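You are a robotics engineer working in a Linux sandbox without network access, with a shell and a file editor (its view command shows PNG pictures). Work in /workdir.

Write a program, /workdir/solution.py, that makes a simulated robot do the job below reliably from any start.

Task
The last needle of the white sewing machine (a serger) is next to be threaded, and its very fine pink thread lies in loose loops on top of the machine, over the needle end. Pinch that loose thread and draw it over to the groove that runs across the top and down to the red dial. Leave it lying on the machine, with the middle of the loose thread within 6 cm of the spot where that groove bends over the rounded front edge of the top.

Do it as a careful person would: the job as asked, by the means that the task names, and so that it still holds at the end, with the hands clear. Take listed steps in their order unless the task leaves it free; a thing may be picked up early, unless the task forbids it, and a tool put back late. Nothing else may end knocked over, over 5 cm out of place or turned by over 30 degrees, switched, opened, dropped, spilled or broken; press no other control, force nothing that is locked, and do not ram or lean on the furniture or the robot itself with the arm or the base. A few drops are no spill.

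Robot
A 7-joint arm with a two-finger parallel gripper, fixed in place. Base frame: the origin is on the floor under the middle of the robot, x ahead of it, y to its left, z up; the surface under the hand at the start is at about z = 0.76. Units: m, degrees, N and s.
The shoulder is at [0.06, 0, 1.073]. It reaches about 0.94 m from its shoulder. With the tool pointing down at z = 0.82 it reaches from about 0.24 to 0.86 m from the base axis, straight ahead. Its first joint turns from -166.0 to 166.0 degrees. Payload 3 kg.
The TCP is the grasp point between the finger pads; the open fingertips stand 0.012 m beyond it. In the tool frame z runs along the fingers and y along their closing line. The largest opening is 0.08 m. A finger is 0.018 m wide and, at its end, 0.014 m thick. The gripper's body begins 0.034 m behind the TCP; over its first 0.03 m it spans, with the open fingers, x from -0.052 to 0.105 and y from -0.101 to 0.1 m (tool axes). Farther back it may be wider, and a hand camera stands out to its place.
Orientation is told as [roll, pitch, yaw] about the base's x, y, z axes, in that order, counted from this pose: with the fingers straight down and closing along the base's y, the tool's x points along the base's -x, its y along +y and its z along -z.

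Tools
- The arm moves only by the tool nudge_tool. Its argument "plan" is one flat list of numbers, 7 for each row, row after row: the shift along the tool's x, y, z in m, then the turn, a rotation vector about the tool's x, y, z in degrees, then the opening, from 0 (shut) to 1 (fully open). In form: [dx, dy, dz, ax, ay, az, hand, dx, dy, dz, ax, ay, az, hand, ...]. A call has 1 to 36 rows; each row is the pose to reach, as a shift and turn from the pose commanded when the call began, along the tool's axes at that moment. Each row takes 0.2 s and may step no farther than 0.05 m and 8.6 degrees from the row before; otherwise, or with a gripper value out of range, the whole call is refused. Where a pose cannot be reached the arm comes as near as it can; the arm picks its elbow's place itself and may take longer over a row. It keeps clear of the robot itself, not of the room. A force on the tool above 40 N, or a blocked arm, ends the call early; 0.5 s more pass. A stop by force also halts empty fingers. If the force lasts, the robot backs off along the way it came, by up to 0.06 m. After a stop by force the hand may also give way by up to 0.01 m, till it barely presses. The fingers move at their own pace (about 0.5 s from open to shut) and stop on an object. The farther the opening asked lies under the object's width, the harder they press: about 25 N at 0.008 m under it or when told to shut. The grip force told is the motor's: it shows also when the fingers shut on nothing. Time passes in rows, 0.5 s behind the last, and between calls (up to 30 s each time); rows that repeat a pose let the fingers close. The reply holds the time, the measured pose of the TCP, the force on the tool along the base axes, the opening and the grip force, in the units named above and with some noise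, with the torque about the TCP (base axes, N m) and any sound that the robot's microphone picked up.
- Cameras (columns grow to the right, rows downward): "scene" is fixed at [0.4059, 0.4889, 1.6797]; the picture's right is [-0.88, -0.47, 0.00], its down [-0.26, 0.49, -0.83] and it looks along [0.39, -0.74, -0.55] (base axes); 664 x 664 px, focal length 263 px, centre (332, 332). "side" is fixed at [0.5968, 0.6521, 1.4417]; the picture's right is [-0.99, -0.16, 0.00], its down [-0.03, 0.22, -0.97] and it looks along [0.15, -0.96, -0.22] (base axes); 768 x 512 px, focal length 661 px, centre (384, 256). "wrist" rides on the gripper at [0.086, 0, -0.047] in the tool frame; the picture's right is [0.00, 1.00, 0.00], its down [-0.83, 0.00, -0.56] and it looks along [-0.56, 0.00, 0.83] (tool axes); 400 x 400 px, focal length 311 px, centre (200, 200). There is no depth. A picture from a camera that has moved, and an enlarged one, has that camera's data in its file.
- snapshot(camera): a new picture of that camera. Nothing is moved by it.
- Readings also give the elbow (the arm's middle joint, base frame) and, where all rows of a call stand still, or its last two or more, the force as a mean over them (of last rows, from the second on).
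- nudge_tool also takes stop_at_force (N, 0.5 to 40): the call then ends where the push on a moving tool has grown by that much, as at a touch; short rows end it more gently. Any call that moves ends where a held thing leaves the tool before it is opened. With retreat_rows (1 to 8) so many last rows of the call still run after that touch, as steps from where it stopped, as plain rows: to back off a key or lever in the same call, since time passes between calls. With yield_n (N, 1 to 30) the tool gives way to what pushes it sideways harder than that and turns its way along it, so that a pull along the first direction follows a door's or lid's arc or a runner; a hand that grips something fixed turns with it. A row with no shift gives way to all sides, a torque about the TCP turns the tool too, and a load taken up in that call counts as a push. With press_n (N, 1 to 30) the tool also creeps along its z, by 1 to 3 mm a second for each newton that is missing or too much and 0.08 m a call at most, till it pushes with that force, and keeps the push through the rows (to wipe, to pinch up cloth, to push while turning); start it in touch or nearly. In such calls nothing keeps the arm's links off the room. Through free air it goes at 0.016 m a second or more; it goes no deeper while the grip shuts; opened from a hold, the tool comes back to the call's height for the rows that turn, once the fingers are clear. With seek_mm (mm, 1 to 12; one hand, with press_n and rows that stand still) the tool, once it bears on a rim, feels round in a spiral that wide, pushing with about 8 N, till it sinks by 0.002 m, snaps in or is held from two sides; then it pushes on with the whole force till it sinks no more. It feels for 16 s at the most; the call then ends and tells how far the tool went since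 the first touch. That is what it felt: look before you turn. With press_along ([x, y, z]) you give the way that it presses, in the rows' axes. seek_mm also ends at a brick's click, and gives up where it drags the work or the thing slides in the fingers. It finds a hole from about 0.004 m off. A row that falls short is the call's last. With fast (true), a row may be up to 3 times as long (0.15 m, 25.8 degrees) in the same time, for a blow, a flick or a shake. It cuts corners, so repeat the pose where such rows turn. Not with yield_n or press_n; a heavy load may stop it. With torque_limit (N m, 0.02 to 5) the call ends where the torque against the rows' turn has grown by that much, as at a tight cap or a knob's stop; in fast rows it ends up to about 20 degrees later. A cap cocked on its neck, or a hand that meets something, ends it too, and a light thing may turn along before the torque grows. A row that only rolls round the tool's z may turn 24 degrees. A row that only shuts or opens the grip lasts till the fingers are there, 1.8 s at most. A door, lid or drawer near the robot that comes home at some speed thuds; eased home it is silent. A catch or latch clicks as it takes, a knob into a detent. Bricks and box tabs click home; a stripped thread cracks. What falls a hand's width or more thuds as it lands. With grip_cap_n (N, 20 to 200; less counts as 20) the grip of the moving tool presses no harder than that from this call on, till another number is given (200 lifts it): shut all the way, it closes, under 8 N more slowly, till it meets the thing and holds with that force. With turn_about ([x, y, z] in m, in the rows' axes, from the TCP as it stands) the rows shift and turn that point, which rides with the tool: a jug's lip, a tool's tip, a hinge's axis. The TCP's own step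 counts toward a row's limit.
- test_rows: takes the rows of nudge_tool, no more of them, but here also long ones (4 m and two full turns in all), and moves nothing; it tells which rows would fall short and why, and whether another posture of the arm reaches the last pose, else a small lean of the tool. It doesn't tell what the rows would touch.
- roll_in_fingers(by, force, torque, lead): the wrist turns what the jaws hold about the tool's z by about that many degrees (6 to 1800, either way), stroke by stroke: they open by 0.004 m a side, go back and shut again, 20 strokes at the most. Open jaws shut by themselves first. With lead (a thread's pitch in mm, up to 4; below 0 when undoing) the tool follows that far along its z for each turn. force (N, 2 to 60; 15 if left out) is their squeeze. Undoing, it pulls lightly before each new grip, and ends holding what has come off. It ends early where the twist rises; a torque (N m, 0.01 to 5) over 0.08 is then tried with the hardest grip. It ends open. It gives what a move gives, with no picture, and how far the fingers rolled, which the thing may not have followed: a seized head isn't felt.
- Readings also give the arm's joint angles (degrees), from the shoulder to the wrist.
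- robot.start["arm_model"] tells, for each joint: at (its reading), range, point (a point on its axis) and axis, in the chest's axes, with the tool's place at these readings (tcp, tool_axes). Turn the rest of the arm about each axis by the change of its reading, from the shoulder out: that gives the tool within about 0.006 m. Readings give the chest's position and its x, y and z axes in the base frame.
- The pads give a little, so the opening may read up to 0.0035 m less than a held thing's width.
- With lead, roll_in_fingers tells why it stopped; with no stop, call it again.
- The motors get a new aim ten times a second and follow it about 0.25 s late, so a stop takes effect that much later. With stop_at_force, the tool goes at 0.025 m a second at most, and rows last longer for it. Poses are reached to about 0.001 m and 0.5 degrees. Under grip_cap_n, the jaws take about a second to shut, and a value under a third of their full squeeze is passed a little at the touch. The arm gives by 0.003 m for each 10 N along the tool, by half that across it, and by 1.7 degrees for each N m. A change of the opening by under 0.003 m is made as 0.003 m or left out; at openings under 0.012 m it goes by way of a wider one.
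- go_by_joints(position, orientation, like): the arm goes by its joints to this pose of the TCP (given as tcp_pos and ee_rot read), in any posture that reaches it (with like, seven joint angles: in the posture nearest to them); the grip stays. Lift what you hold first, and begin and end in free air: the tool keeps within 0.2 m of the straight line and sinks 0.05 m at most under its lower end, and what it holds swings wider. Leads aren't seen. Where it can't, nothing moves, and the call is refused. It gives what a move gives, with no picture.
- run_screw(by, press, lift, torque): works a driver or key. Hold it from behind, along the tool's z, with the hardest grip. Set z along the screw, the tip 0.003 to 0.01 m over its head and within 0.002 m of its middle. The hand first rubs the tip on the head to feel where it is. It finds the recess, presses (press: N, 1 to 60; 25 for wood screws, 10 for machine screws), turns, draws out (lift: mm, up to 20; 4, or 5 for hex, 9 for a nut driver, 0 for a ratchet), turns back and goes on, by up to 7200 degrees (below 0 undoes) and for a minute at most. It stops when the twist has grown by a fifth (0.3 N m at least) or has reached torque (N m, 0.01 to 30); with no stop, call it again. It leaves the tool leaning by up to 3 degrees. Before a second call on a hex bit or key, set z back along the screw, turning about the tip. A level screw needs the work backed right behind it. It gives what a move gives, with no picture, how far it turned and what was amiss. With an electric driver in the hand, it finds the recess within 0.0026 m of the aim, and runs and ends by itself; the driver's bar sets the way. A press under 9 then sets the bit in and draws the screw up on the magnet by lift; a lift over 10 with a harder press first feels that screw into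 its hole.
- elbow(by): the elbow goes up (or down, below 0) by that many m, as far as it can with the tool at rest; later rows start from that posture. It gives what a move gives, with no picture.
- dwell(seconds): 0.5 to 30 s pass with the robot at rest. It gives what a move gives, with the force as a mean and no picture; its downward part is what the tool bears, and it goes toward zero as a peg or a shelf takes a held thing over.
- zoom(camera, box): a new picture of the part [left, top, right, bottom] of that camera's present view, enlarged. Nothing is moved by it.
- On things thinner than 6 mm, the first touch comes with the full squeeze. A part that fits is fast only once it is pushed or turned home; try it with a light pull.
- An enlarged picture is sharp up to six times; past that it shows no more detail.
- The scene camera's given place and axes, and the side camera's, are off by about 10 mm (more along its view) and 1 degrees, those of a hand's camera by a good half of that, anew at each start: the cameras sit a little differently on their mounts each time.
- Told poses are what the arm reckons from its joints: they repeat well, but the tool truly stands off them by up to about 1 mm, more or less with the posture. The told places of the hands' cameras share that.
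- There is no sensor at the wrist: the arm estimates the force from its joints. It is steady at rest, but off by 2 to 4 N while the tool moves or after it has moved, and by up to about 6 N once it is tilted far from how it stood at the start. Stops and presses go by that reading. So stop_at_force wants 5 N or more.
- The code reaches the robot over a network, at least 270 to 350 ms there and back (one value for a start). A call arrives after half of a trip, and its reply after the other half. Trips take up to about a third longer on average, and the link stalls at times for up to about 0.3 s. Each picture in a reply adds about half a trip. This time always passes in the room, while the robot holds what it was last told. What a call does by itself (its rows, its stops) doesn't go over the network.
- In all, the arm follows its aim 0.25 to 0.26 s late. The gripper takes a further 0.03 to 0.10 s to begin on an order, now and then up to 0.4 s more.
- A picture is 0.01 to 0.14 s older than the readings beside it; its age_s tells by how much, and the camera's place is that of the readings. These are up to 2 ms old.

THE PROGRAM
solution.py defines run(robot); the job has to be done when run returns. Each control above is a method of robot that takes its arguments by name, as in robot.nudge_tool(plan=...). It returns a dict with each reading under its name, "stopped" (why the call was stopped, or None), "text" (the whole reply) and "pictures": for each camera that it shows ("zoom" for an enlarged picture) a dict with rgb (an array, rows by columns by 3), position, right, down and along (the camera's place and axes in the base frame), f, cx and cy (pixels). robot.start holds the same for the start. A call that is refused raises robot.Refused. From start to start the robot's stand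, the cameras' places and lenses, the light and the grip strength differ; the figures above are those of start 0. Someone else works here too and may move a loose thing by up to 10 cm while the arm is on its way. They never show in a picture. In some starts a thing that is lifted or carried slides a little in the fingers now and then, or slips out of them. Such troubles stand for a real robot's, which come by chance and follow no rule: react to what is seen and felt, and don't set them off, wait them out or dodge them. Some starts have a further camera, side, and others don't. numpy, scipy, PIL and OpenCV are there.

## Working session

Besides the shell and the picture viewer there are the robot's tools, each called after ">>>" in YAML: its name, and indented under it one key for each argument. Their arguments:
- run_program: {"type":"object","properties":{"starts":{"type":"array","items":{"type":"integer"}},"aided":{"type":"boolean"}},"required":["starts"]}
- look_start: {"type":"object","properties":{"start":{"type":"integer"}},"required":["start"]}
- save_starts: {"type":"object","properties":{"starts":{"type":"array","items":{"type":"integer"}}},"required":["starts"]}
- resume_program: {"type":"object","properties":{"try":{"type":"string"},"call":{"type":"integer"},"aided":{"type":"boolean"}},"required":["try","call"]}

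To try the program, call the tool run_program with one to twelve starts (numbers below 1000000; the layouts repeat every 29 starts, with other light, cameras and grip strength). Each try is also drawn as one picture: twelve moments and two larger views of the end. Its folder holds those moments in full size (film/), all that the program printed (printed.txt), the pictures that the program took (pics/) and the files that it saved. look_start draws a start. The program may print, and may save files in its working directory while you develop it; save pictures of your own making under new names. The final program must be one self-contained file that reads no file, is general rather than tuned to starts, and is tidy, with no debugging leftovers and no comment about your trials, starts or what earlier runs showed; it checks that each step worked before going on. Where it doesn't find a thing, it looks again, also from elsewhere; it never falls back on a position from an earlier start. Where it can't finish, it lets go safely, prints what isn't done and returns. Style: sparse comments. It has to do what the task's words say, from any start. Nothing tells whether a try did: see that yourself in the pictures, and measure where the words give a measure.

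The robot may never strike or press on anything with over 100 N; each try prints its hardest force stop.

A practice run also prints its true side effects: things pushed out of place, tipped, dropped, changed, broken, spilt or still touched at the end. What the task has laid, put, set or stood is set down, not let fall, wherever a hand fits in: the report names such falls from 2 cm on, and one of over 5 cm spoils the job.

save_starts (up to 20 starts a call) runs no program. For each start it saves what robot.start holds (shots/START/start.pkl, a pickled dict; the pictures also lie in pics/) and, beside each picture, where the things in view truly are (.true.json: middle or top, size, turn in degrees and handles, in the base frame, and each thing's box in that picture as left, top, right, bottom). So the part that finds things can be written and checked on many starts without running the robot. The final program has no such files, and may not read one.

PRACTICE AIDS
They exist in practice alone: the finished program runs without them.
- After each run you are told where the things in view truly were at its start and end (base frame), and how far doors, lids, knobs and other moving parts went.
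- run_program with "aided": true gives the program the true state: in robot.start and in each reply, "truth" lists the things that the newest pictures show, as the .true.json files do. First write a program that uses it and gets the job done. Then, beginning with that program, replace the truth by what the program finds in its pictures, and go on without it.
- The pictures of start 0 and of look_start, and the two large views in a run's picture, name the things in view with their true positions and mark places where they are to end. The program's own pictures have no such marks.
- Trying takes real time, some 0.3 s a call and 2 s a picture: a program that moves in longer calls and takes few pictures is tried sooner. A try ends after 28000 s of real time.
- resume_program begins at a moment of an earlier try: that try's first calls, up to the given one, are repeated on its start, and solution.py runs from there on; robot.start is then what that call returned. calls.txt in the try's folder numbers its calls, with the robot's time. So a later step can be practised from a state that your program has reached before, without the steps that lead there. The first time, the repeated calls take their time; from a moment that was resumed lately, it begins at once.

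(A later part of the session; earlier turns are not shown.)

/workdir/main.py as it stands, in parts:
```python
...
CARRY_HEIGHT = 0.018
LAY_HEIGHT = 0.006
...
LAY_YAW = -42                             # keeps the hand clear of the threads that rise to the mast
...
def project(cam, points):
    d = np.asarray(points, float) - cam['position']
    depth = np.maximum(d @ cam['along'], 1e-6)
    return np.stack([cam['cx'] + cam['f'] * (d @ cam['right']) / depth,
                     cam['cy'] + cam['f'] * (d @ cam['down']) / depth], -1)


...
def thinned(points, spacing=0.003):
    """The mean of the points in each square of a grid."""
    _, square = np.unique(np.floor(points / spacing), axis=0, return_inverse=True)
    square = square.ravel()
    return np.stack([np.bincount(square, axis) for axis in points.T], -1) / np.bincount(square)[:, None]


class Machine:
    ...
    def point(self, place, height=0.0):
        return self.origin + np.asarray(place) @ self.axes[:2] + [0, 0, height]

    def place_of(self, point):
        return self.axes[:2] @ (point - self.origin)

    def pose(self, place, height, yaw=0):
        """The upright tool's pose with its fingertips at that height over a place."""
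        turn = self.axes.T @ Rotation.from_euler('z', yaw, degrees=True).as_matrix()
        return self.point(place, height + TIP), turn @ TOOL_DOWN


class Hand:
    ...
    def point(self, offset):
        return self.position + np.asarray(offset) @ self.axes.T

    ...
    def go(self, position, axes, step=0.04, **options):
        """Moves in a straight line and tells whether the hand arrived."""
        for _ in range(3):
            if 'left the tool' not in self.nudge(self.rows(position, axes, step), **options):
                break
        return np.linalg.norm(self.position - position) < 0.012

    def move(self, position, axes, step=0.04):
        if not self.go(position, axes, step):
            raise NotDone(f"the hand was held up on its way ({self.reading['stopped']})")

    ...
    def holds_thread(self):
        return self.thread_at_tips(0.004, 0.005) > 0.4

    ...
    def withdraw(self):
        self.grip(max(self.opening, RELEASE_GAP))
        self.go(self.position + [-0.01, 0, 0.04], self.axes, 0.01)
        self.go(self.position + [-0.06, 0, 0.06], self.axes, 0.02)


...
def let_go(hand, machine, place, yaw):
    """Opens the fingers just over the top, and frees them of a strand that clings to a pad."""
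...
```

```bash
cd /workdir && wc main.py && cat main.py
```

```text
  450  2254 19377 main.py
"""Pinch the serger's loose pink thread and draw it over to the groove of the red dial.

Places on the machine are (back, along): from the red dial back across the top, and along the
row of dials towards the needle end. Heights count from the top's face. Units: m, degrees, N.
"""
import itertools
from collections import namedtuple

import cv2
import numpy as np
from scipy.sparse.csgraph import shortest_path
from scipy.spatial.distance import cdist
from scipy.spatial.transform import Rotation

# The serger.
DIAL_PITCH = 0.0265
TOP_ABOVE_DIALS = 0.049
FRONT_EDGE = 0.037
TOP_BACK = (0.012, 0.113)
TOP_ALONG = (-0.075, 0.162)

# The gripper.
TOOL_DOWN = np.diag([-1.0, 1.0, -1.0])
FULL_OPENING = 0.08
TIP = 0.012
FINGER_WIDTH = 0.018
FINGER_THICKNESS = 0.014
PADS_WIDTH = 0.0168
GATHER_GAP = 0.0055
PINCH_GAP = 0.002       # holds the thread without pressing it into the pads
RELEASE_GAP = 0.024

# The job.
CARRY_HEIGHT = 0.018
LAY_HEIGHT = 0.006
CHECK_HEIGHT = 0.042
LAY_OFFSET = np.array([0.026, -0.005])    # behind the rounded edge, so that no loop slides off
LAY_YAW = -42                             # keeps the hand clear of the threads that rise to the mast
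TOLERANCE = 0.06
GOOD_ENOUGH = 0.05
ATTEMPTS = 5
CELL = 0.0005

Top = namedtuple('Top', 'thread seams spot')
Pinch = namedtuple('Pinch', 'place yaw opening')


class NotDone(Exception):
    pass


def project(cam, points):
    d = np.asarray(points, float) - cam['position']
    depth = np.maximum(d @ cam['along'], 1e-6)
    return np.stack([cam['cx'] + cam['f'] * (d @ cam['right']) / depth,
                     cam['cy'] + cam['f'] * (d @ cam['down']) / depth], -1)


def ray(cam, pixel):
    return (np.asarray(cam['along']) + np.asarray(cam['right']) * (pixel[0] - cam['cx']) / cam['f']
            + np.asarray(cam['down']) * (pixel[1] - cam['cy']) / cam['f'])


def sample(image, cam, points):
    return cv2.remap(image, (project(cam, points) - 0.5).astype(np.float32), None, cv2.INTER_LINEAR)


def balanced_hsv(rgb):
    img = cv2.GaussianBlur(rgb.astype(np.float32) / 255, (0, 0), 0.7) + 1e-3
    white = np.ones(3, np.float32)
    for _ in range(3):
        now = img / white
        grey = (now.min(-1) > 0.68 * now.max(-1)) & (img.max(-1) > 0.1) & (img.max(-1) < 0.9)
        if grey.any():
            white = np.median(img[grey] / img[grey].mean(-1, keepdims=True), axis=0)
    return cv2.cvtColor(img / white, cv2.COLOR_RGB2HSV)


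def hue_mask(hsv, hue, width):
    return (np.abs((hsv[..., 0] - hue + 180) % 360 - 180) < width) & (hsv[..., 1] > 0.35) & (hsv[..., 2] > 0.04)


def round_blobs(mask):
    mask = cv2.morphologyEx(mask.astype(np.uint8), cv2.MORPH_OPEN, np.ones((3, 3), np.uint8))
    _, _, stats, centres = cv2.connectedComponentsWithStats(mask)
    return [(centre + 0.5, np.sqrt(area)) for (_, _, w, h, area), centre in zip(stats[1:], centres[1:])
            if area >= max(12, 0.45 * w * h) and 0.5 < w / h < 2]


def find_dials(rgb):
    """Pixels of the blue, green and red dials, which stand in a row with the yellow one."""
    hsv = balanced_hsv(rgb)
    blues, greens, reds = (round_blobs(hue_mask(hsv, *band)) for band in ((222, 30), (125, 40), (355, 18)))
    yellow = hue_mask(hsv, 42, 18)
    best, best_error = None, 0.3
    for blue, green, red in itertools.product(blues, greens, reds):
        pitch = np.linalg.norm(red[0] - blue[0]) / 3
        if not all(0.35 * pitch < size < 0.9 * pitch for _, size in (blue, green, red)):
            continue
        error = np.linalg.norm((blue[0] + 2 * red[0]) / 3 - green[0]) / pitch
        column, row = ((blue[0] + green[0]) / 2).astype(int)
        if error < best_error and yellow[row, column]:
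            best, best_error = (blue[0], green[0], red[0]), error
    return best


def find_pads(rgb):
    """Middle and width, in pixels, of the end of the two shut pads: the darkest block in the picture."""
    grey = cv2.GaussianBlur(rgb.astype(np.float32).mean(-1), (0, 0), 1)
    size = len(grey)
    level = cv2.blur(grey, (41, 41))[3 * size // 8:7 * size // 8, size // 4:3 * size // 4].min()
    dark = cv2.morphologyEx((grey < 1.45 * level + 4).astype(np.uint8), cv2.MORPH_CLOSE, np.ones((1, 7), np.uint8))
    count, labels, stats, _ = cv2.connectedComponentsWithStats(
        cv2.morphologyEx(dark, cv2.MORPH_OPEN, np.ones((41, 41), np.uint8)))
    if count < 2:
        return None
    pads = labels == 1 + stats[1:, cv2.CC_STAT_AREA].argmax()
    end = int(np.median(pads.argmax(0)[pads.any(0)]))
    columns = np.nonzero(pads[end + 8:end + 28])[1]
    return (columns.mean() + 0.5, end), len(columns) / 20


def fine_lines(rgb):
    """How much pinker, and how much darker, each pixel is than its surroundings."""
    def smooth(image):
        return cv2.GaussianBlur(image.astype(np.float32), (0, 0), 1.1) + 8
    ratio = smooth(rgb) / smooth(cv2.medianBlur(np.ascontiguousarray(rgb), 31))
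    pink = np.log(ratio) @ np.float32([1, -0.7, -0.3])
    wide = cv2.morphologyEx(np.maximum(pink, 0), cv2.MORPH_OPEN, np.ones((9, 9), np.uint8))
    return pink - wide, 1 - ratio[..., 0]


def strands(strength, weak, strong, length):
    """The parts over the weak level that are at least that many pixels long and in places strong."""
    mask = strength > weak
    count, labels, stats, _ = cv2.connectedComponentsWithStats(
        cv2.dilate(mask.astype(np.uint8), np.ones((5, 5), np.uint8)))
    keep = (np.hypot(stats[:, 2], stats[:, 3]) > length) & (np.bincount(labels[strength > strong], minlength=count) > 10)
    return mask & keep[labels]


def thinned(points, spacing=0.003):
    """The mean of the points in each square of a grid."""
    _, square = np.unique(np.floor(points / spacing), axis=0, return_inverse=True)
    square = square.ravel()
    return np.stack([np.bincount(square, axis) for axis in points.T], -1) / np.bincount(square)[:, None]


class Machine:
    def __init__(self, origin, along):
        self.origin = origin
        self.axes = np.array([[along[1], -along[0], 0], [along[0], along[1], 0], [0, 0, 1]])

    @classmethod
    def seen_in(cls, cam):
        pixels = find_dials(cam['rgb'])
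        if pixels is None:
            return None
        rays = np.array([ray(cam, pixel) for pixel in pixels])
        step, red = np.polyfit([-3, -1, 0], rays / -rays[:, 2:], 1)
        drop = DIAL_PITCH / np.linalg.norm(step)
        return cls(cam['position'] + drop * red + [0, 0, TOP_ABOVE_DIALS], step / np.linalg.norm(step))

    def point(self, place, height=0.0):
        return self.origin + np.asarray(place) @ self.axes[:2] + [0, 0, height]

    def place_of(self, point):
        return self.axes[:2] @ (point - self.origin)

    def pose(self, place, height, yaw=0):
        """The upright tool's pose with its fingertips at that height over a place."""
        turn = self.axes.T @ Rotation.from_euler('z', yaw, degrees=True).as_matrix()
        return self.point(place, height + TIP), turn @ TOOL_DOWN


class Hand:
    def __init__(self, robot):
        self.robot = robot
        self.reading = robot.start
        self.opening = FULL_OPENING
        self.camera_error = np.zeros(3)

    @property
    def position(self):
        return np.array(self.reading['tcp_pos'], float)

    @property
    def axes(self):
        return Rotation.from_euler('xyz', self.reading['ee_rot'], degrees=True).as_matrix() @ TOOL_DOWN

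    def point(self, offset):
        return self.position + np.asarray(offset) @ self.axes.T

    def rows(self, position, axes, step):
        shift = self.axes.T @ (position - self.position)
        turn = Rotation.from_matrix(self.axes.T @ axes).as_rotvec(degrees=True)
        count = int(np.clip(np.ceil(max(np.linalg.norm(shift) / step, np.linalg.norm(turn) / 6)), 1, 36))
        return [float(value) for k in range(1, count + 1)
                for value in (*shift * k / count, *turn * k / count, self.opening / FULL_OPENING)]

    def nudge(self, plan, **options):
        self.reading = self.robot.nudge_tool(plan=plan, **options)
        return self.reading['stopped'] or ''

    def reaches(self, position, axes):
        return 'every row is in reach' in self.robot.test_rows(plan=self.rows(position, axes, 0.04))['text']

    def go(self, position, axes, step=0.04, **options):
        """Moves in a straight line and tells whether the hand arrived."""
        for _ in range(3):
            if 'left the tool' not in self.nudge(self.rows(position, axes, step), **options):
                break
        return np.linalg.norm(self.position - position) < 0.012

    def move(self, position, axes, step=0.04):
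        if not self.go(position, axes, step):
            raise NotDone(f"the hand was held up on its way ({self.reading['stopped']})")

    def grip(self, opening, **options):
        self.opening = opening
        for _ in range(2):
            if not self.nudge([0, 0, 0, 0, 0, 0, opening / FULL_OPENING] * 3, **options):
                break

    def touch_down(self, depth):
        stop = self.nudge(self.rows(self.position - [0, 0, depth], self.axes, 0.002), stop_at_force=5)
        return 'force' in stop

    def corrected(self, cam):
        return dict(cam, position=cam['position'] - self.axes @ self.camera_error)

    def look(self):
        return self.corrected(self.robot.snapshot(camera='wrist')['pictures']['wrist'])

    def look_at(self, points):
        """An enlarged picture that takes in the points."""
        whole = self.robot.start['pictures']['wrist']
        start = Hand(self.robot)
        pixels = project(whole, start.point((np.asarray(points) - self.position) @ self.axes + self.camera_error))
        size = np.array(whole['rgb'].shape[1::-1])
        side = min(np.ptp(pixels, axis=0).max(), size.min())
        corner = np.clip((pixels.min(0) + pixels.max(0) - side) / 2, 0, size - side)
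        box = [int(value) for value in (*corner, *(corner + int(side)))]
        return self.corrected(self.robot.zoom(camera='wrist', box=box)['pictures']['zoom'])

    def look_at_fingertips(self):
        return self.look_at(self.point([[FINGER_WIDTH / 2, side, TIP] for side in (-0.028, 0.028)]))

    def calibrate(self):
        """Corrects the camera's place by where, and how large, it sees the shut fingertips."""
        cam = self.look_at_fingertips()
        pads = find_pads(cam['rgb'])
        if pads is None:
            return False
        seen = cam['position'] + ray(cam, pads[0]) * PADS_WIDTH * cam['f'] / pads[1]
        error = self.axes.T @ (seen - self.point([FINGER_WIDTH / 2, 0, TIP]))
        if np.linalg.norm(error) > 0.03:
            return False
        self.camera_error = self.camera_error + error
        return True

    def thread_at_tips(self, across, beyond):
        """The area, in square mm, of the strands seen that far across and beyond the fingertips."""
        cam = self.look_at_fingertips()
        tips = self.point([FINGER_WIDTH / 2, 0, TIP])
        scale = cam['f'] / ((tips - cam['position']) @ cam['along'])
        grey = cv2.medianBlur(cv2.cvtColor(cam['rgb'], cv2.COLOR_RGB2GRAY), 15)
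        pink = fine_lines(cam['rgb'])[0] * (grey > 0.4 * np.percentile(grey, 80))
        rows, columns = np.nonzero(strands(pink, 0.06, 0.17, 0.007 * scale) & (pink > 0.1))
        right, down = ((np.stack([columns, rows], -1) - project(cam, tips)) / scale).T
        return np.count_nonzero((np.abs(right) < across) & (down > -beyond) & (down < 0.012)) / (scale / 1000) ** 2

    def holds_thread(self):
        return self.thread_at_tips(0.004, 0.005) > 0.4

    def trails_thread(self):
        return self.thread_at_tips(RELEASE_GAP / 2 + 0.01, 0.005) > 1.0

    def withdraw(self):
        self.grip(max(self.opening, RELEASE_GAP))
        self.go(self.position + [-0.01, 0, 0.04], self.axes, 0.01)
        self.go(self.position + [-0.06, 0, 0.06], self.axes, 0.02)


def search_views(hand):
    """Pictures in which to look for the machine, from here first and then from elsewhere."""
    yield hand.robot.start['pictures']['wrist']
    height = hand.position[2]
    for ahead, bearing in ((0.45, 0), (0.45, -25), (0.45, 25), (0.3, 0), (0.45, -55), (0.45, 55)):
        turn = Rotation.from_euler('z', bearing, degrees=True).as_matrix()
        hand.move(turn @ [ahead, 0, height], turn @ TOOL_DOWN)
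        yield hand.look()


def find_machine(hand):
    for cam in search_views(hand):
        rough = Machine.seen_in(cam)
        if rough is None:
            continue
        hand.opening = 0
        hand.move(*rough.pose((-0.14, 0.025), 0.175))
        if not hand.calibrate():
            hand.move(*rough.pose((-0.165, 0.025), 0.175))
            hand.calibrate()
        machine = Machine.seen_in(hand.look_at(rough.point([(0, -0.125), (0, 0.045)], -TOP_ABOVE_DIALS)))
        if machine is not None:
            return machine
    raise NotDone('the serger was not found')


def survey(hand, machine, shift=(0, 0)):
    """Maps the thread and the seams on the top, and the spot where the red dial's groove bends."""
    hand.opening = FULL_OPENING
    hand.move(*machine.pose(np.add((-0.026, 0.048), shift), 0.128))
    places = np.stack(np.meshgrid(np.arange(*TOP_BACK, CELL), np.arange(*TOP_ALONG, CELL), indexing='ij'), -1)
    tiles = []
    for part in np.array_split(machine.point(places), 3, axis=1):
        middle = part.mean((0, 1))
        cam = hand.look_at(middle + 1.1 * (part[[0, 0, -1, -1], [0, -1, 0, -1]] - middle))
        tiles.append(sample(np.dstack(fine_lines(cam['rgb'])), cam, part))
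    pink, dark = np.moveaxis(np.hstack(tiles), -1, 0)
    noise = 1.5 * np.median(np.abs(pink))
    pink = pink - 0.1 * np.clip(dark - 0.15, 0, 1)
    thread = strands(pink, max(0.018, 4 * noise), max(0.035, 7 * noise), 0.014 / CELL)
    seams = strands(dark, 0.2, 0.3, 0.02 / CELL) & ~thread
    along = places[0, :, 1]
    beside_dial = (along > -DIAL_PITCH) & (along < 0)
    groove = np.median(dark[np.abs(places[:, 0, 0] - FRONT_EDGE - 0.015) < 0.015], axis=0) * beside_dial
    if groove.max() < 0.2 or thread.sum() < 200:
        return None
    spot = np.array([FRONT_EDGE, along[groove > 0.6 * groove.max()].mean()])
    return Top(thinned(places[thread]), thinned(places[seams]).reshape(-1, 2), spot)


def find_thread(hand, machine):
    for shift in ((0, 0), (-0.03, -0.03), (0.02, 0.03), (-0.06, 0)):
        top = survey(hand, machine, shift)
        if top is not None:
            return top
    raise NotDone('the thread or its groove was not seen on the top')


def pinches(top):
    """Pinches, the best first: those that bring most thread along, on a smooth and free part of the top."""
    from_lay = top.thread - top.spot - LAY_OFFSET
    distance = np.linalg.norm(from_lay, axis=1) + 1e-9
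    gaps = cdist(top.thread, top.thread)
    along_thread = shortest_path(np.where(gaps < 0.005, gaps, 3 * gaps), directed=False)
    swept = FINGER_WIDTH / 2 + 0.002
    ranked = []
    for place in itertools.product(np.arange(0.046, 0.08, 0.002), np.arange(0.005, 0.15, 0.004)):
        for yaw in (-90, -65, LAY_YAW, -15):
            if yaw < np.interp(place[1], (0.02, 0.055), (LAY_YAW, -90)):
                continue
            cos, sin = np.cos(np.radians(yaw)), np.sin(np.radians(yaw))
            thread, seams = (np.abs((points - place) @ [[cos, -sin], [sin, cos]]) for points in (top.thread, top.seams))
            for opening in (FULL_OPENING, 0.05, 0.03):
                caught = (thread[:, 0] < FINGER_WIDTH / 4) & (thread[:, 1] < opening / 2 - 0.003)
                if not caught.any():
                    continue
                from_finger = np.abs(thread - (0, (opening + FINGER_THICKNESS) / 2))
                clearance = (from_finger - (FINGER_WIDTH / 2, FINGER_THICKNESS / 2)).max(1).min()
                treads = np.clip(1 - clearance / 0.008, 0, 1)
                snags = ((seams[:, 0] < swept) & (seams[:, 1] < opening / 2 + FINGER_THICKNESS)).any()
                trailing = from_lay * np.minimum(1, along_thread[caught].min(0) / distance)[:, None]
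                cost = np.linalg.norm(trailing.mean(0)) + 0.015 * treads + 0.025 * snags
                ranked.append((cost, Pinch(np.array(place), yaw, opening)))
    return [pinch for _, pinch in sorted(ranked, key=lambda entry: entry[0])]


def pinch_thread(hand, machine, top):
    for pinch in pinches(top)[:40]:
        if hand.reaches(*machine.pose(pinch.place, CARRY_HEIGHT, pinch.yaw)):
            break
    else:
        raise NotDone('the thread lies out of reach')
    hand.opening = pinch.opening
    hand.move(*machine.pose(pinch.place - (0.03, 0), 0.06, pinch.yaw))
    hand.move(*machine.pose(pinch.place, CARRY_HEIGHT, pinch.yaw), 0.015)
    if not hand.touch_down(2 * CARRY_HEIGHT):
        raise NotDone('the top of the machine was not felt')
    hand.grip(GATHER_GAP, press_n=5, grip_cap_n=20)
    hand.grip(PINCH_GAP, press_n=3)
    machine.origin[2] = hand.position[2] - TIP
    return pinch


def draw_over(hand, machine, pinch, lay):
    """Draws the thread towards the groove and sets it down; it stops early if it snags or is lost."""
    for way, turn in ((0.2, 0), (0.55, 0.9), (0.85, 1), (1, 1)):
        place = pinch.place + way * (lay - pinch.place)
        yaw = pinch.yaw + turn * (LAY_YAW - pinch.yaw)
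        if way == 1:
            break
        if not hand.go(*machine.pose(place, CARRY_HEIGHT, yaw), 0.005, stop_at_force=12):
            place = machine.place_of(hand.position)
            break
        if not hand.holds_thread():
            hand.move(*machine.pose(place, LAY_HEIGHT, yaw), 0.004)
            hand.withdraw()
            return
    let_go(hand, machine, place, yaw)


def let_go(hand, machine, place, yaw):
    """Opens the fingers just over the top, and frees them of a strand that clings to a pad."""
    hand.move(*machine.pose(place, LAY_HEIGHT, yaw), 0.004)
    for remedy in ('pinch', 'press', 'wipe') * 3 + (None,):
        hand.grip(RELEASE_GAP)
        hand.move(*machine.pose(place, CHECK_HEIGHT, yaw), 0.01)
        if not hand.trails_thread() or remedy is None:
            return
        hand.move(*machine.pose(place, LAY_HEIGHT, yaw), 0.01)
        if remedy == 'pinch':
            hand.grip(PINCH_GAP)
        elif remedy == 'press':
            hand.touch_down(2 * LAY_HEIGHT)
            hand.grip(RELEASE_GAP, press_n=15)
        else:
            hand.grip(GATHER_GAP)
            hand.touch_down(2 * LAY_HEIGHT)
            hand.grip(RELEASE_GAP, press_n=8)


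def move_thread(hand):
    machine = find_machine(hand)
    top = find_thread(hand, machine)
    length = len(top.thread)
    for _ in range(ATTEMPTS):
        pinch = pinch_thread(hand, machine, top)
        draw_over(hand, machine, pinch, top.spot + LAY_OFFSET)
        top = find_thread(hand, machine)
        if len(top.thread) < 0.35 * length:
            raise NotDone('most of the thread no longer lies on the top')
        miss = np.linalg.norm(top.thread.mean(0) - top.spot)
        if miss < GOOD_ENOUGH:
            break
    if miss > TOLERANCE:
        raise NotDone(f'the middle of the thread is still {100 * miss:.1f} cm from the bend of the groove')
    return miss


def run(robot):
    hand = Hand(robot)
    try:
        miss = move_thread(hand)
        print(f'Done: the middle of the thread lies {100 * miss:.1f} cm from the bend of the groove.')
    except (NotDone, robot.Refused) as trouble:
        print(f'Not done: {trouble}.')
        hand.withdraw()
```

```bash
cd /workdir && cat harness.py && cat summ.py && ls runs | tail -20
```

```text
# ---- development harness
import pickle as _pk, time as _tm
_LOG = open('log.txt', 'w'); _REC = []
def _log(*a): print(*a, file=_LOG, flush=True)
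class _Proxy:
    def __init__(s, r): s._r = r; s.start = r.start; s.Refused = r.Refused; _REC.append(('start', {}, r.start))
    def __getattr__(s, name):
        def call(**kw):
            import inspect
            who = '<'.join(f.function for f in inspect.stack()[1:5] if not f.function.startswith('_'))
            r = getattr(s._r, name)(**kw); _REC.append((name + ':' + who, kw, r))
            th = [(t['centre'], t['top_z']) for t in r.get('truth') or [] if t['name'] == 'pink thread']
            if name == 'nudge_tool': _log(who, r['t'], r['tcp_pos'], r['ee_rot'], 'F', r['force'], 'op', r['opening'], r['grasp_force'], th, (r['stopped'] or '')[:110])
            return r
        return call
def _wrap(name, show):
    f = globals()[name]
    def g(*a, **k):
        t = _tm.process_time(); r = f(*a, **k); _log('##', name, show(r, *a), f'{_tm.process_time() - t:.1f}s'); _REC.append(('ret:' + name, {}, show(r, *a))); return r
    globals()[name] = g
_wrap('find_machine', lambda m, h: (m.origin.round(4).tolist(), m.axes[1].round(3).tolist(), h.camera_error.round(4).tolist()))
_wrap('survey', lambda t, h, m, *a: t and (len(t.thread), m.point(t.thread.mean(0)).round(4).tolist(), m.point(t.spot).round(4).tolist(), round(float(np.linalg.norm(t.thread.mean(0) - t.spot)), 4)))
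_wrap('pinch_thread', lambda p, h, m, t: (m.point(p.place).round(4).tolist(), p.yaw, p.opening))
_ht = Hand.thread_at_tips
def _has(s, across, *a):
    r = _ht(s, across, *a); top = [t['top_z'] for t in s.reading.get('truth') or [] if t['name'] == 'pink thread']
    _log('## tips', across, r, top); _REC.append(('ret:tips', {}, (across, float(r), top))); return r
Hand.thread_at_tips = _has
_run = run
def run(robot):
    try:
        _run(_Proxy(robot))
        if robot.start.get('truth'):
            h = Hand(robot); h.reading = robot.dwell(seconds=1)
            h.go(h.position + [-0.25, 0.2, 0.12], Rotation.from_euler('z', -120, degrees=True).as_matrix() @ TOOL_DOWN); robot.zoom(camera='wrist', box=[0, 0, 40, 40])
    finally: _pk.dump(_REC, open('rec.pkl', 'wb'))
import sys,glob,pickle,numpy as np,os
for d in sorted(glob.glob(sys.argv[1]),key=lambda s:(s.split('/')[1][:3],int(s.split('start')[1]))):
    if not os.path.exists(d+'/rec.pkl'): print(d,'no rec'); continue
    R=pickle.load(open(d+'/rec.pkl','rb'))
    tr=R[0][2].get('truth'); out=[d.split('/')[1]]
    c=np.array([t for t in tr if t['name']=='serger'][0]['centre']) if tr else None
    o=None
    for n,k,r in R:
        if n=='ret:find_machine':
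            o=np.array(r[0])
            if c is not None: out.append('err'+str(np.round((o-c-[-0.105,0.03,0.0697])*1000).astype(int).tolist()))
        if n=='ret:survey': out.append('S None' if not r else f'S{r[0]}:{r[3]*1000:.0f}')
        if n=='ret:pinch_thread': out.append(f'P({(r[0][0]-o[0])*1000:.0f},{(r[0][1]-o[1])*1000:.0f},{r[1]},{r[2]})')
        if n=='ret:has_thread': out.append('H' if r else 'h')
        if n=='ret:tips': out.append(('H' if r[0]<0.01 else 'D')+f'{r[1]:.1f}'+('*' if r[2] and r[2][0]>(1.087 if r[0]<0.01 else 1.1) else ''))
        if n.startswith('nudge') and 'grip<pinch' in n and r['grasp_force']>10: out.append('FULL')
        if n.startswith('nudge') and r['stopped'] and 'touch_down' not in n: out.append('!'+n.split(':')[1].split('<')[1]+':'+r['stopped'].split(': ')[1][:22])
    if c is not None:
        th=[t for n,k,r in R if isinstance(r,dict) for t in r.get('truth') or [] if t['name']=='pink thread'][-1]
        e=np.array(th['centre'])-c-[-0.066,0.032,0.07]
        out.append(f"true {np.round(e*1000).astype(int).tolist()} d={np.linalg.norm(e)*1000:.0f} top{th['top_z']}")
    print(' '.join(out))
018_start40
018_start41
018_start42
018_start43
018_start44
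018_start45
018_start46
018_start47
019_start48
019_start49
019_start50
019_start51
019_start52
019_start53
019_start54
019_start55
019_start56
019_start57
019_start58
019_start59
```

```bash
cd /workdir && cat > t9.py <<'EOF'
import glob,pickle,numpy as np,collections
for d in sorted(glob.glob('runs/01[5-9]*')):
    try: R=pickle.load(open(d+'/rec.pkl','rb'))
    except Exception as e: continue
    seen=collections.defaultdict(list)
    for n,k,r in R:
        if n=='ret:pinch_thread' or 'touch_down' in n: break
        if isinstance(r,dict):
            for t in r.get('truth') or []: seen[t['name']].append(t.get('centre') or t.get('top'))
    out=[]
    for name,v in seen.items():
        try:
            v=np.array(v,float); m=np.ptp(v,axis=0).max()
            if m>0.004: out.append((name,round(m,3)))
        except Exception as e: pass
    print(d[5:],len(seen),out,end=' | ')
print(); print(list(seen))
print([ (n,list((r.get('pictures') or {}).keys())) for n,k,r in R if isinstance(r,dict)][:8])
EOF
python3 t9.py
```

```text
016_start25 14 [('mast thread', np.float64(0.137)), ('feed thread', np.float64(0.065))] | 017_start26 14 [('mast thread', np.float64(0.137)), ('feed thread', np.float64(0.065))] | 017_start27 17 [('mast thread', np.float64(0.137))] | 017_start28 14 [('mast thread', np.float64(0.137)), ('feed thread', np.float64(0.065))] | 017_start29 14 [('mast thread', np.float64(0.137)), ('feed thread', np.float64(0.065))] | 017_start30 13 [('mast thread', np.float64(0.137)), ('feed thread', np.float64(0.065))] | 017_start31 14 [('mast thread', np.float64(0.137)), ('feed thread', np.float64(0.065))] | 017_start32 15 [('mast thread', np.float64(0.137)), ('feed thread', np.float64(0.065))] | 017_start33 14 [('mast thread', np.float64(0.137)), ('feed thread', np.float64(0.065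))] | 017_start34 13 [('mast thread', np.float64(0.137)), ('feed thread', np.float64(0.065))] | 017_start35 13 [('mast thread', np.float64(0.137)), ('feed thread', np.float64(0.065))] | 017_start36 14 [('mast thread', np.float64(0.137)), ('feed thread', np.float64(0.065))] | 017_start37 13 [('mast thread', np.float64(0.137)), ('feed thread', np.float64(0.065))] | 019_start48 14 [('mast thread', np.float64(0.137)), ('feed thread', np.float64(0.065))] | 019_start49 14 [('mast thread', np.float64(0.137)), ('feed thread', np.float64(0.065))] | 019_start50 14 [('mast thread', np.float64(0.137)), ('feed thread', np.float64(0.065))] | 019_start51 14 [('mast thread', np.float64(0.137)), ('feed thread', np.float64(0.065))] | 019_start52 14 [('mast thread', np.float64(0.137)), ('feed thread', np.float64(0.065))] | 019_start53 13 [('mast thread', np.float64(0.137)), ('feed thread', np.float64(0.065))] | 019_start54 14 [('mast thread', np.float64(0.137)), ('feed thread', np.float64(0.065))] | 019_start55 14 [('mast thread', np.float64(0.137)), ('feed thread', np.float64(0.065))] | 019_start56 14 [('mast thread', np.float64(0.137)), ('feed thread', np.float64(0.065))] | 019_start57 14 [('mast thread', np.float64(0.137)), ('feed thread', np.float64(0.065))] | 019_start58 20 [('mast thread', np.float64(0.137))] | 019_start59 14 [('mast thread', np.float64(0.137)), ('feed thread', np.float64(0.065))] | 
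['pink thread', 'serger', 'red tension dial', 'green tension dial', 'yellow tension dial', 'blue tension dial', 'mast thread', 'needle air button', 'foot pressure dial', 'stitch width dial', 'feed thread', 'presser foot', 'foot lever', 'looper fine-tuning knob']
[('start', ['scene', 'wrist', 'side']), ('nudge_tool:nudge<go<move<find_machine', []), ('zoom:look_at<look_at_fingertips<calibrate<find_machine', ['zoom']), ('zoom:look_at<find_machine<g<move_thread', ['zoom']), ('nudge_tool:nudge<go<move<survey', []), ('zoom:look_at<survey<g<find_thread', ['zoom']), ('zoom:look_at<survey<g<find_thread', ['zoom']), ('zoom:look_at<survey<g<find_thread', ['zoom'])]
```

```bash
cd /workdir && cp main.py main_019b.py && python3 - <<'EOF'
s=open('main.py').read()
def rep(a,b):
    global s
    assert s.count(a)==1,a
    s=s.replace(a,b)
rep("""        self.camera_error = np.zeros(3)

""","""        cam = robot.start['pictures']['wrist']
        self.camera = dict(cam, position=(cam['position'] - self.position) @ self.axes,
                           **{axis: cam[axis] @ self.axes for axis in ('right', 'down', 'along')})
        self.camera_error = np.zeros(3)

""")
rep("""        whole = self.robot.start['pictures']['wrist']
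        start = Hand(self.robot)
        pixels = project(whole, start.point((np.asarray(points) - self.position) @ self.axes + self.camera_error))
        size = np.array(whole['rgb'].shape[1::-1])
""","""        pixels = project(self.camera, (points - self.position) @ self.axes + self.camera_error)
        size = np.array(self.camera['rgb'].shape[1::-1])
""")
rep("""    for way, turn in ((0.2, 0), (0.55, 0.9), (0.85, 1), (1, 1)):
        place = pinch.place + way * (lay - pinch.place)
        yaw = pinch.yaw + turn * (LAY_YAW - pinch.yaw)
        if way == 1:
            break
        if not hand.go(*machine.pose(place, CARRY_HEIGHT, yaw), 0.005, stop_at_force=12):
            place = machine.place_of(hand.position)
            break
        if not hand.holds_thread():
            hand.move(*machine.pose(place, LAY_HEIGHT, yaw), 0.004)
            hand.withdraw()
            return
    let_go(hand, machine, place, yaw)
""","""    for way, turn in ((0.2, 0), (0.55, 0.9), (0.85, 1)):
        place = pinch.place + way * (lay - pinch.place)
        yaw = pinch.yaw + turn * (LAY_YAW - pinch.yaw)
        if not hand.go(*machine.pose(place, CARRY_HEIGHT, yaw), 0.005, stop_at_force=12):
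            let_go(hand, machine, machine.place_of(hand.position), yaw)
            return
        if not hand.holds_thread():
            hand.move(*machine.pose(place, LAY_HEIGHT, yaw), 0.004)
            hand.withdraw()
            return
    let_go(hand, machine, lay, LAY_YAW)
""")
rep("0.005) > 1.0","0.005) > 1.8")
rep("""    keep = (np.hypot(stats[:, 2], stats[:, 3]) > length) & (np.bincount(labels[strength > strong], minlength=count) > 10)
    return mask & keep[labels]
""","""    is_long = np.hypot(stats[:, 2], stats[:, 3]) > length
    is_strong = np.bincount(labels[strength > strong], minlength=count) > 10
    return mask & (is_long & is_strong)[labels]
""")
rep("""            thread, seams = (np.abs((points - place) @ [[cos, -sin], [sin, cos]]) for points in (top.thread, top.seams))
""","""            turn = np.array([[cos, -sin], [sin, cos]])
            thread, seams = np.abs((top.thread - place) @ turn), np.abs((top.seams - place) @ turn)
""")
open('main.py','w').write(s)
EOF
awk 'length>120{print FILENAME": "FNR": "length}' main.py; python3 -m pyflakes main.py 2>&1 | head
python3 - <<'EOF'
import sys; sys.path.insert(0,'/workdir')
import main, numpy as np, pickle, glob
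print(np.__version__, main.thinned(np.zeros((0,2))).shape)
st=pickle.load(open(sorted(glob.glob('/workdir/shots/*/start.pkl'))[0],'rb'))
class R: start=st
h=main.Hand(R); print({k:v for k,v in h.camera.items() if k!='rgb'}, type(st['pictures']['wrist']['right']))
EOF
```

```text
python3.13: No module named pyflakes
2.3.5 (0, 2)
{'position': array([ 0.0864,  0.0006, -0.0472]), 'right': array([-8.e-04,  1.e+00,  9.e-04]), 'down': array([-8.270e-01, -2.000e-04, -5.623e-01]), 'along': array([-0.5623, -0.0012,  0.827 ]), 'f': 310.6, 'cx': 200.0, 'cy': 200.0, 'age_s': 0.024} <class 'numpy.ndarray'>
```

```bash
cd /workdir && cat main.py harness.py > solution.py
```

```text
(no output)
```

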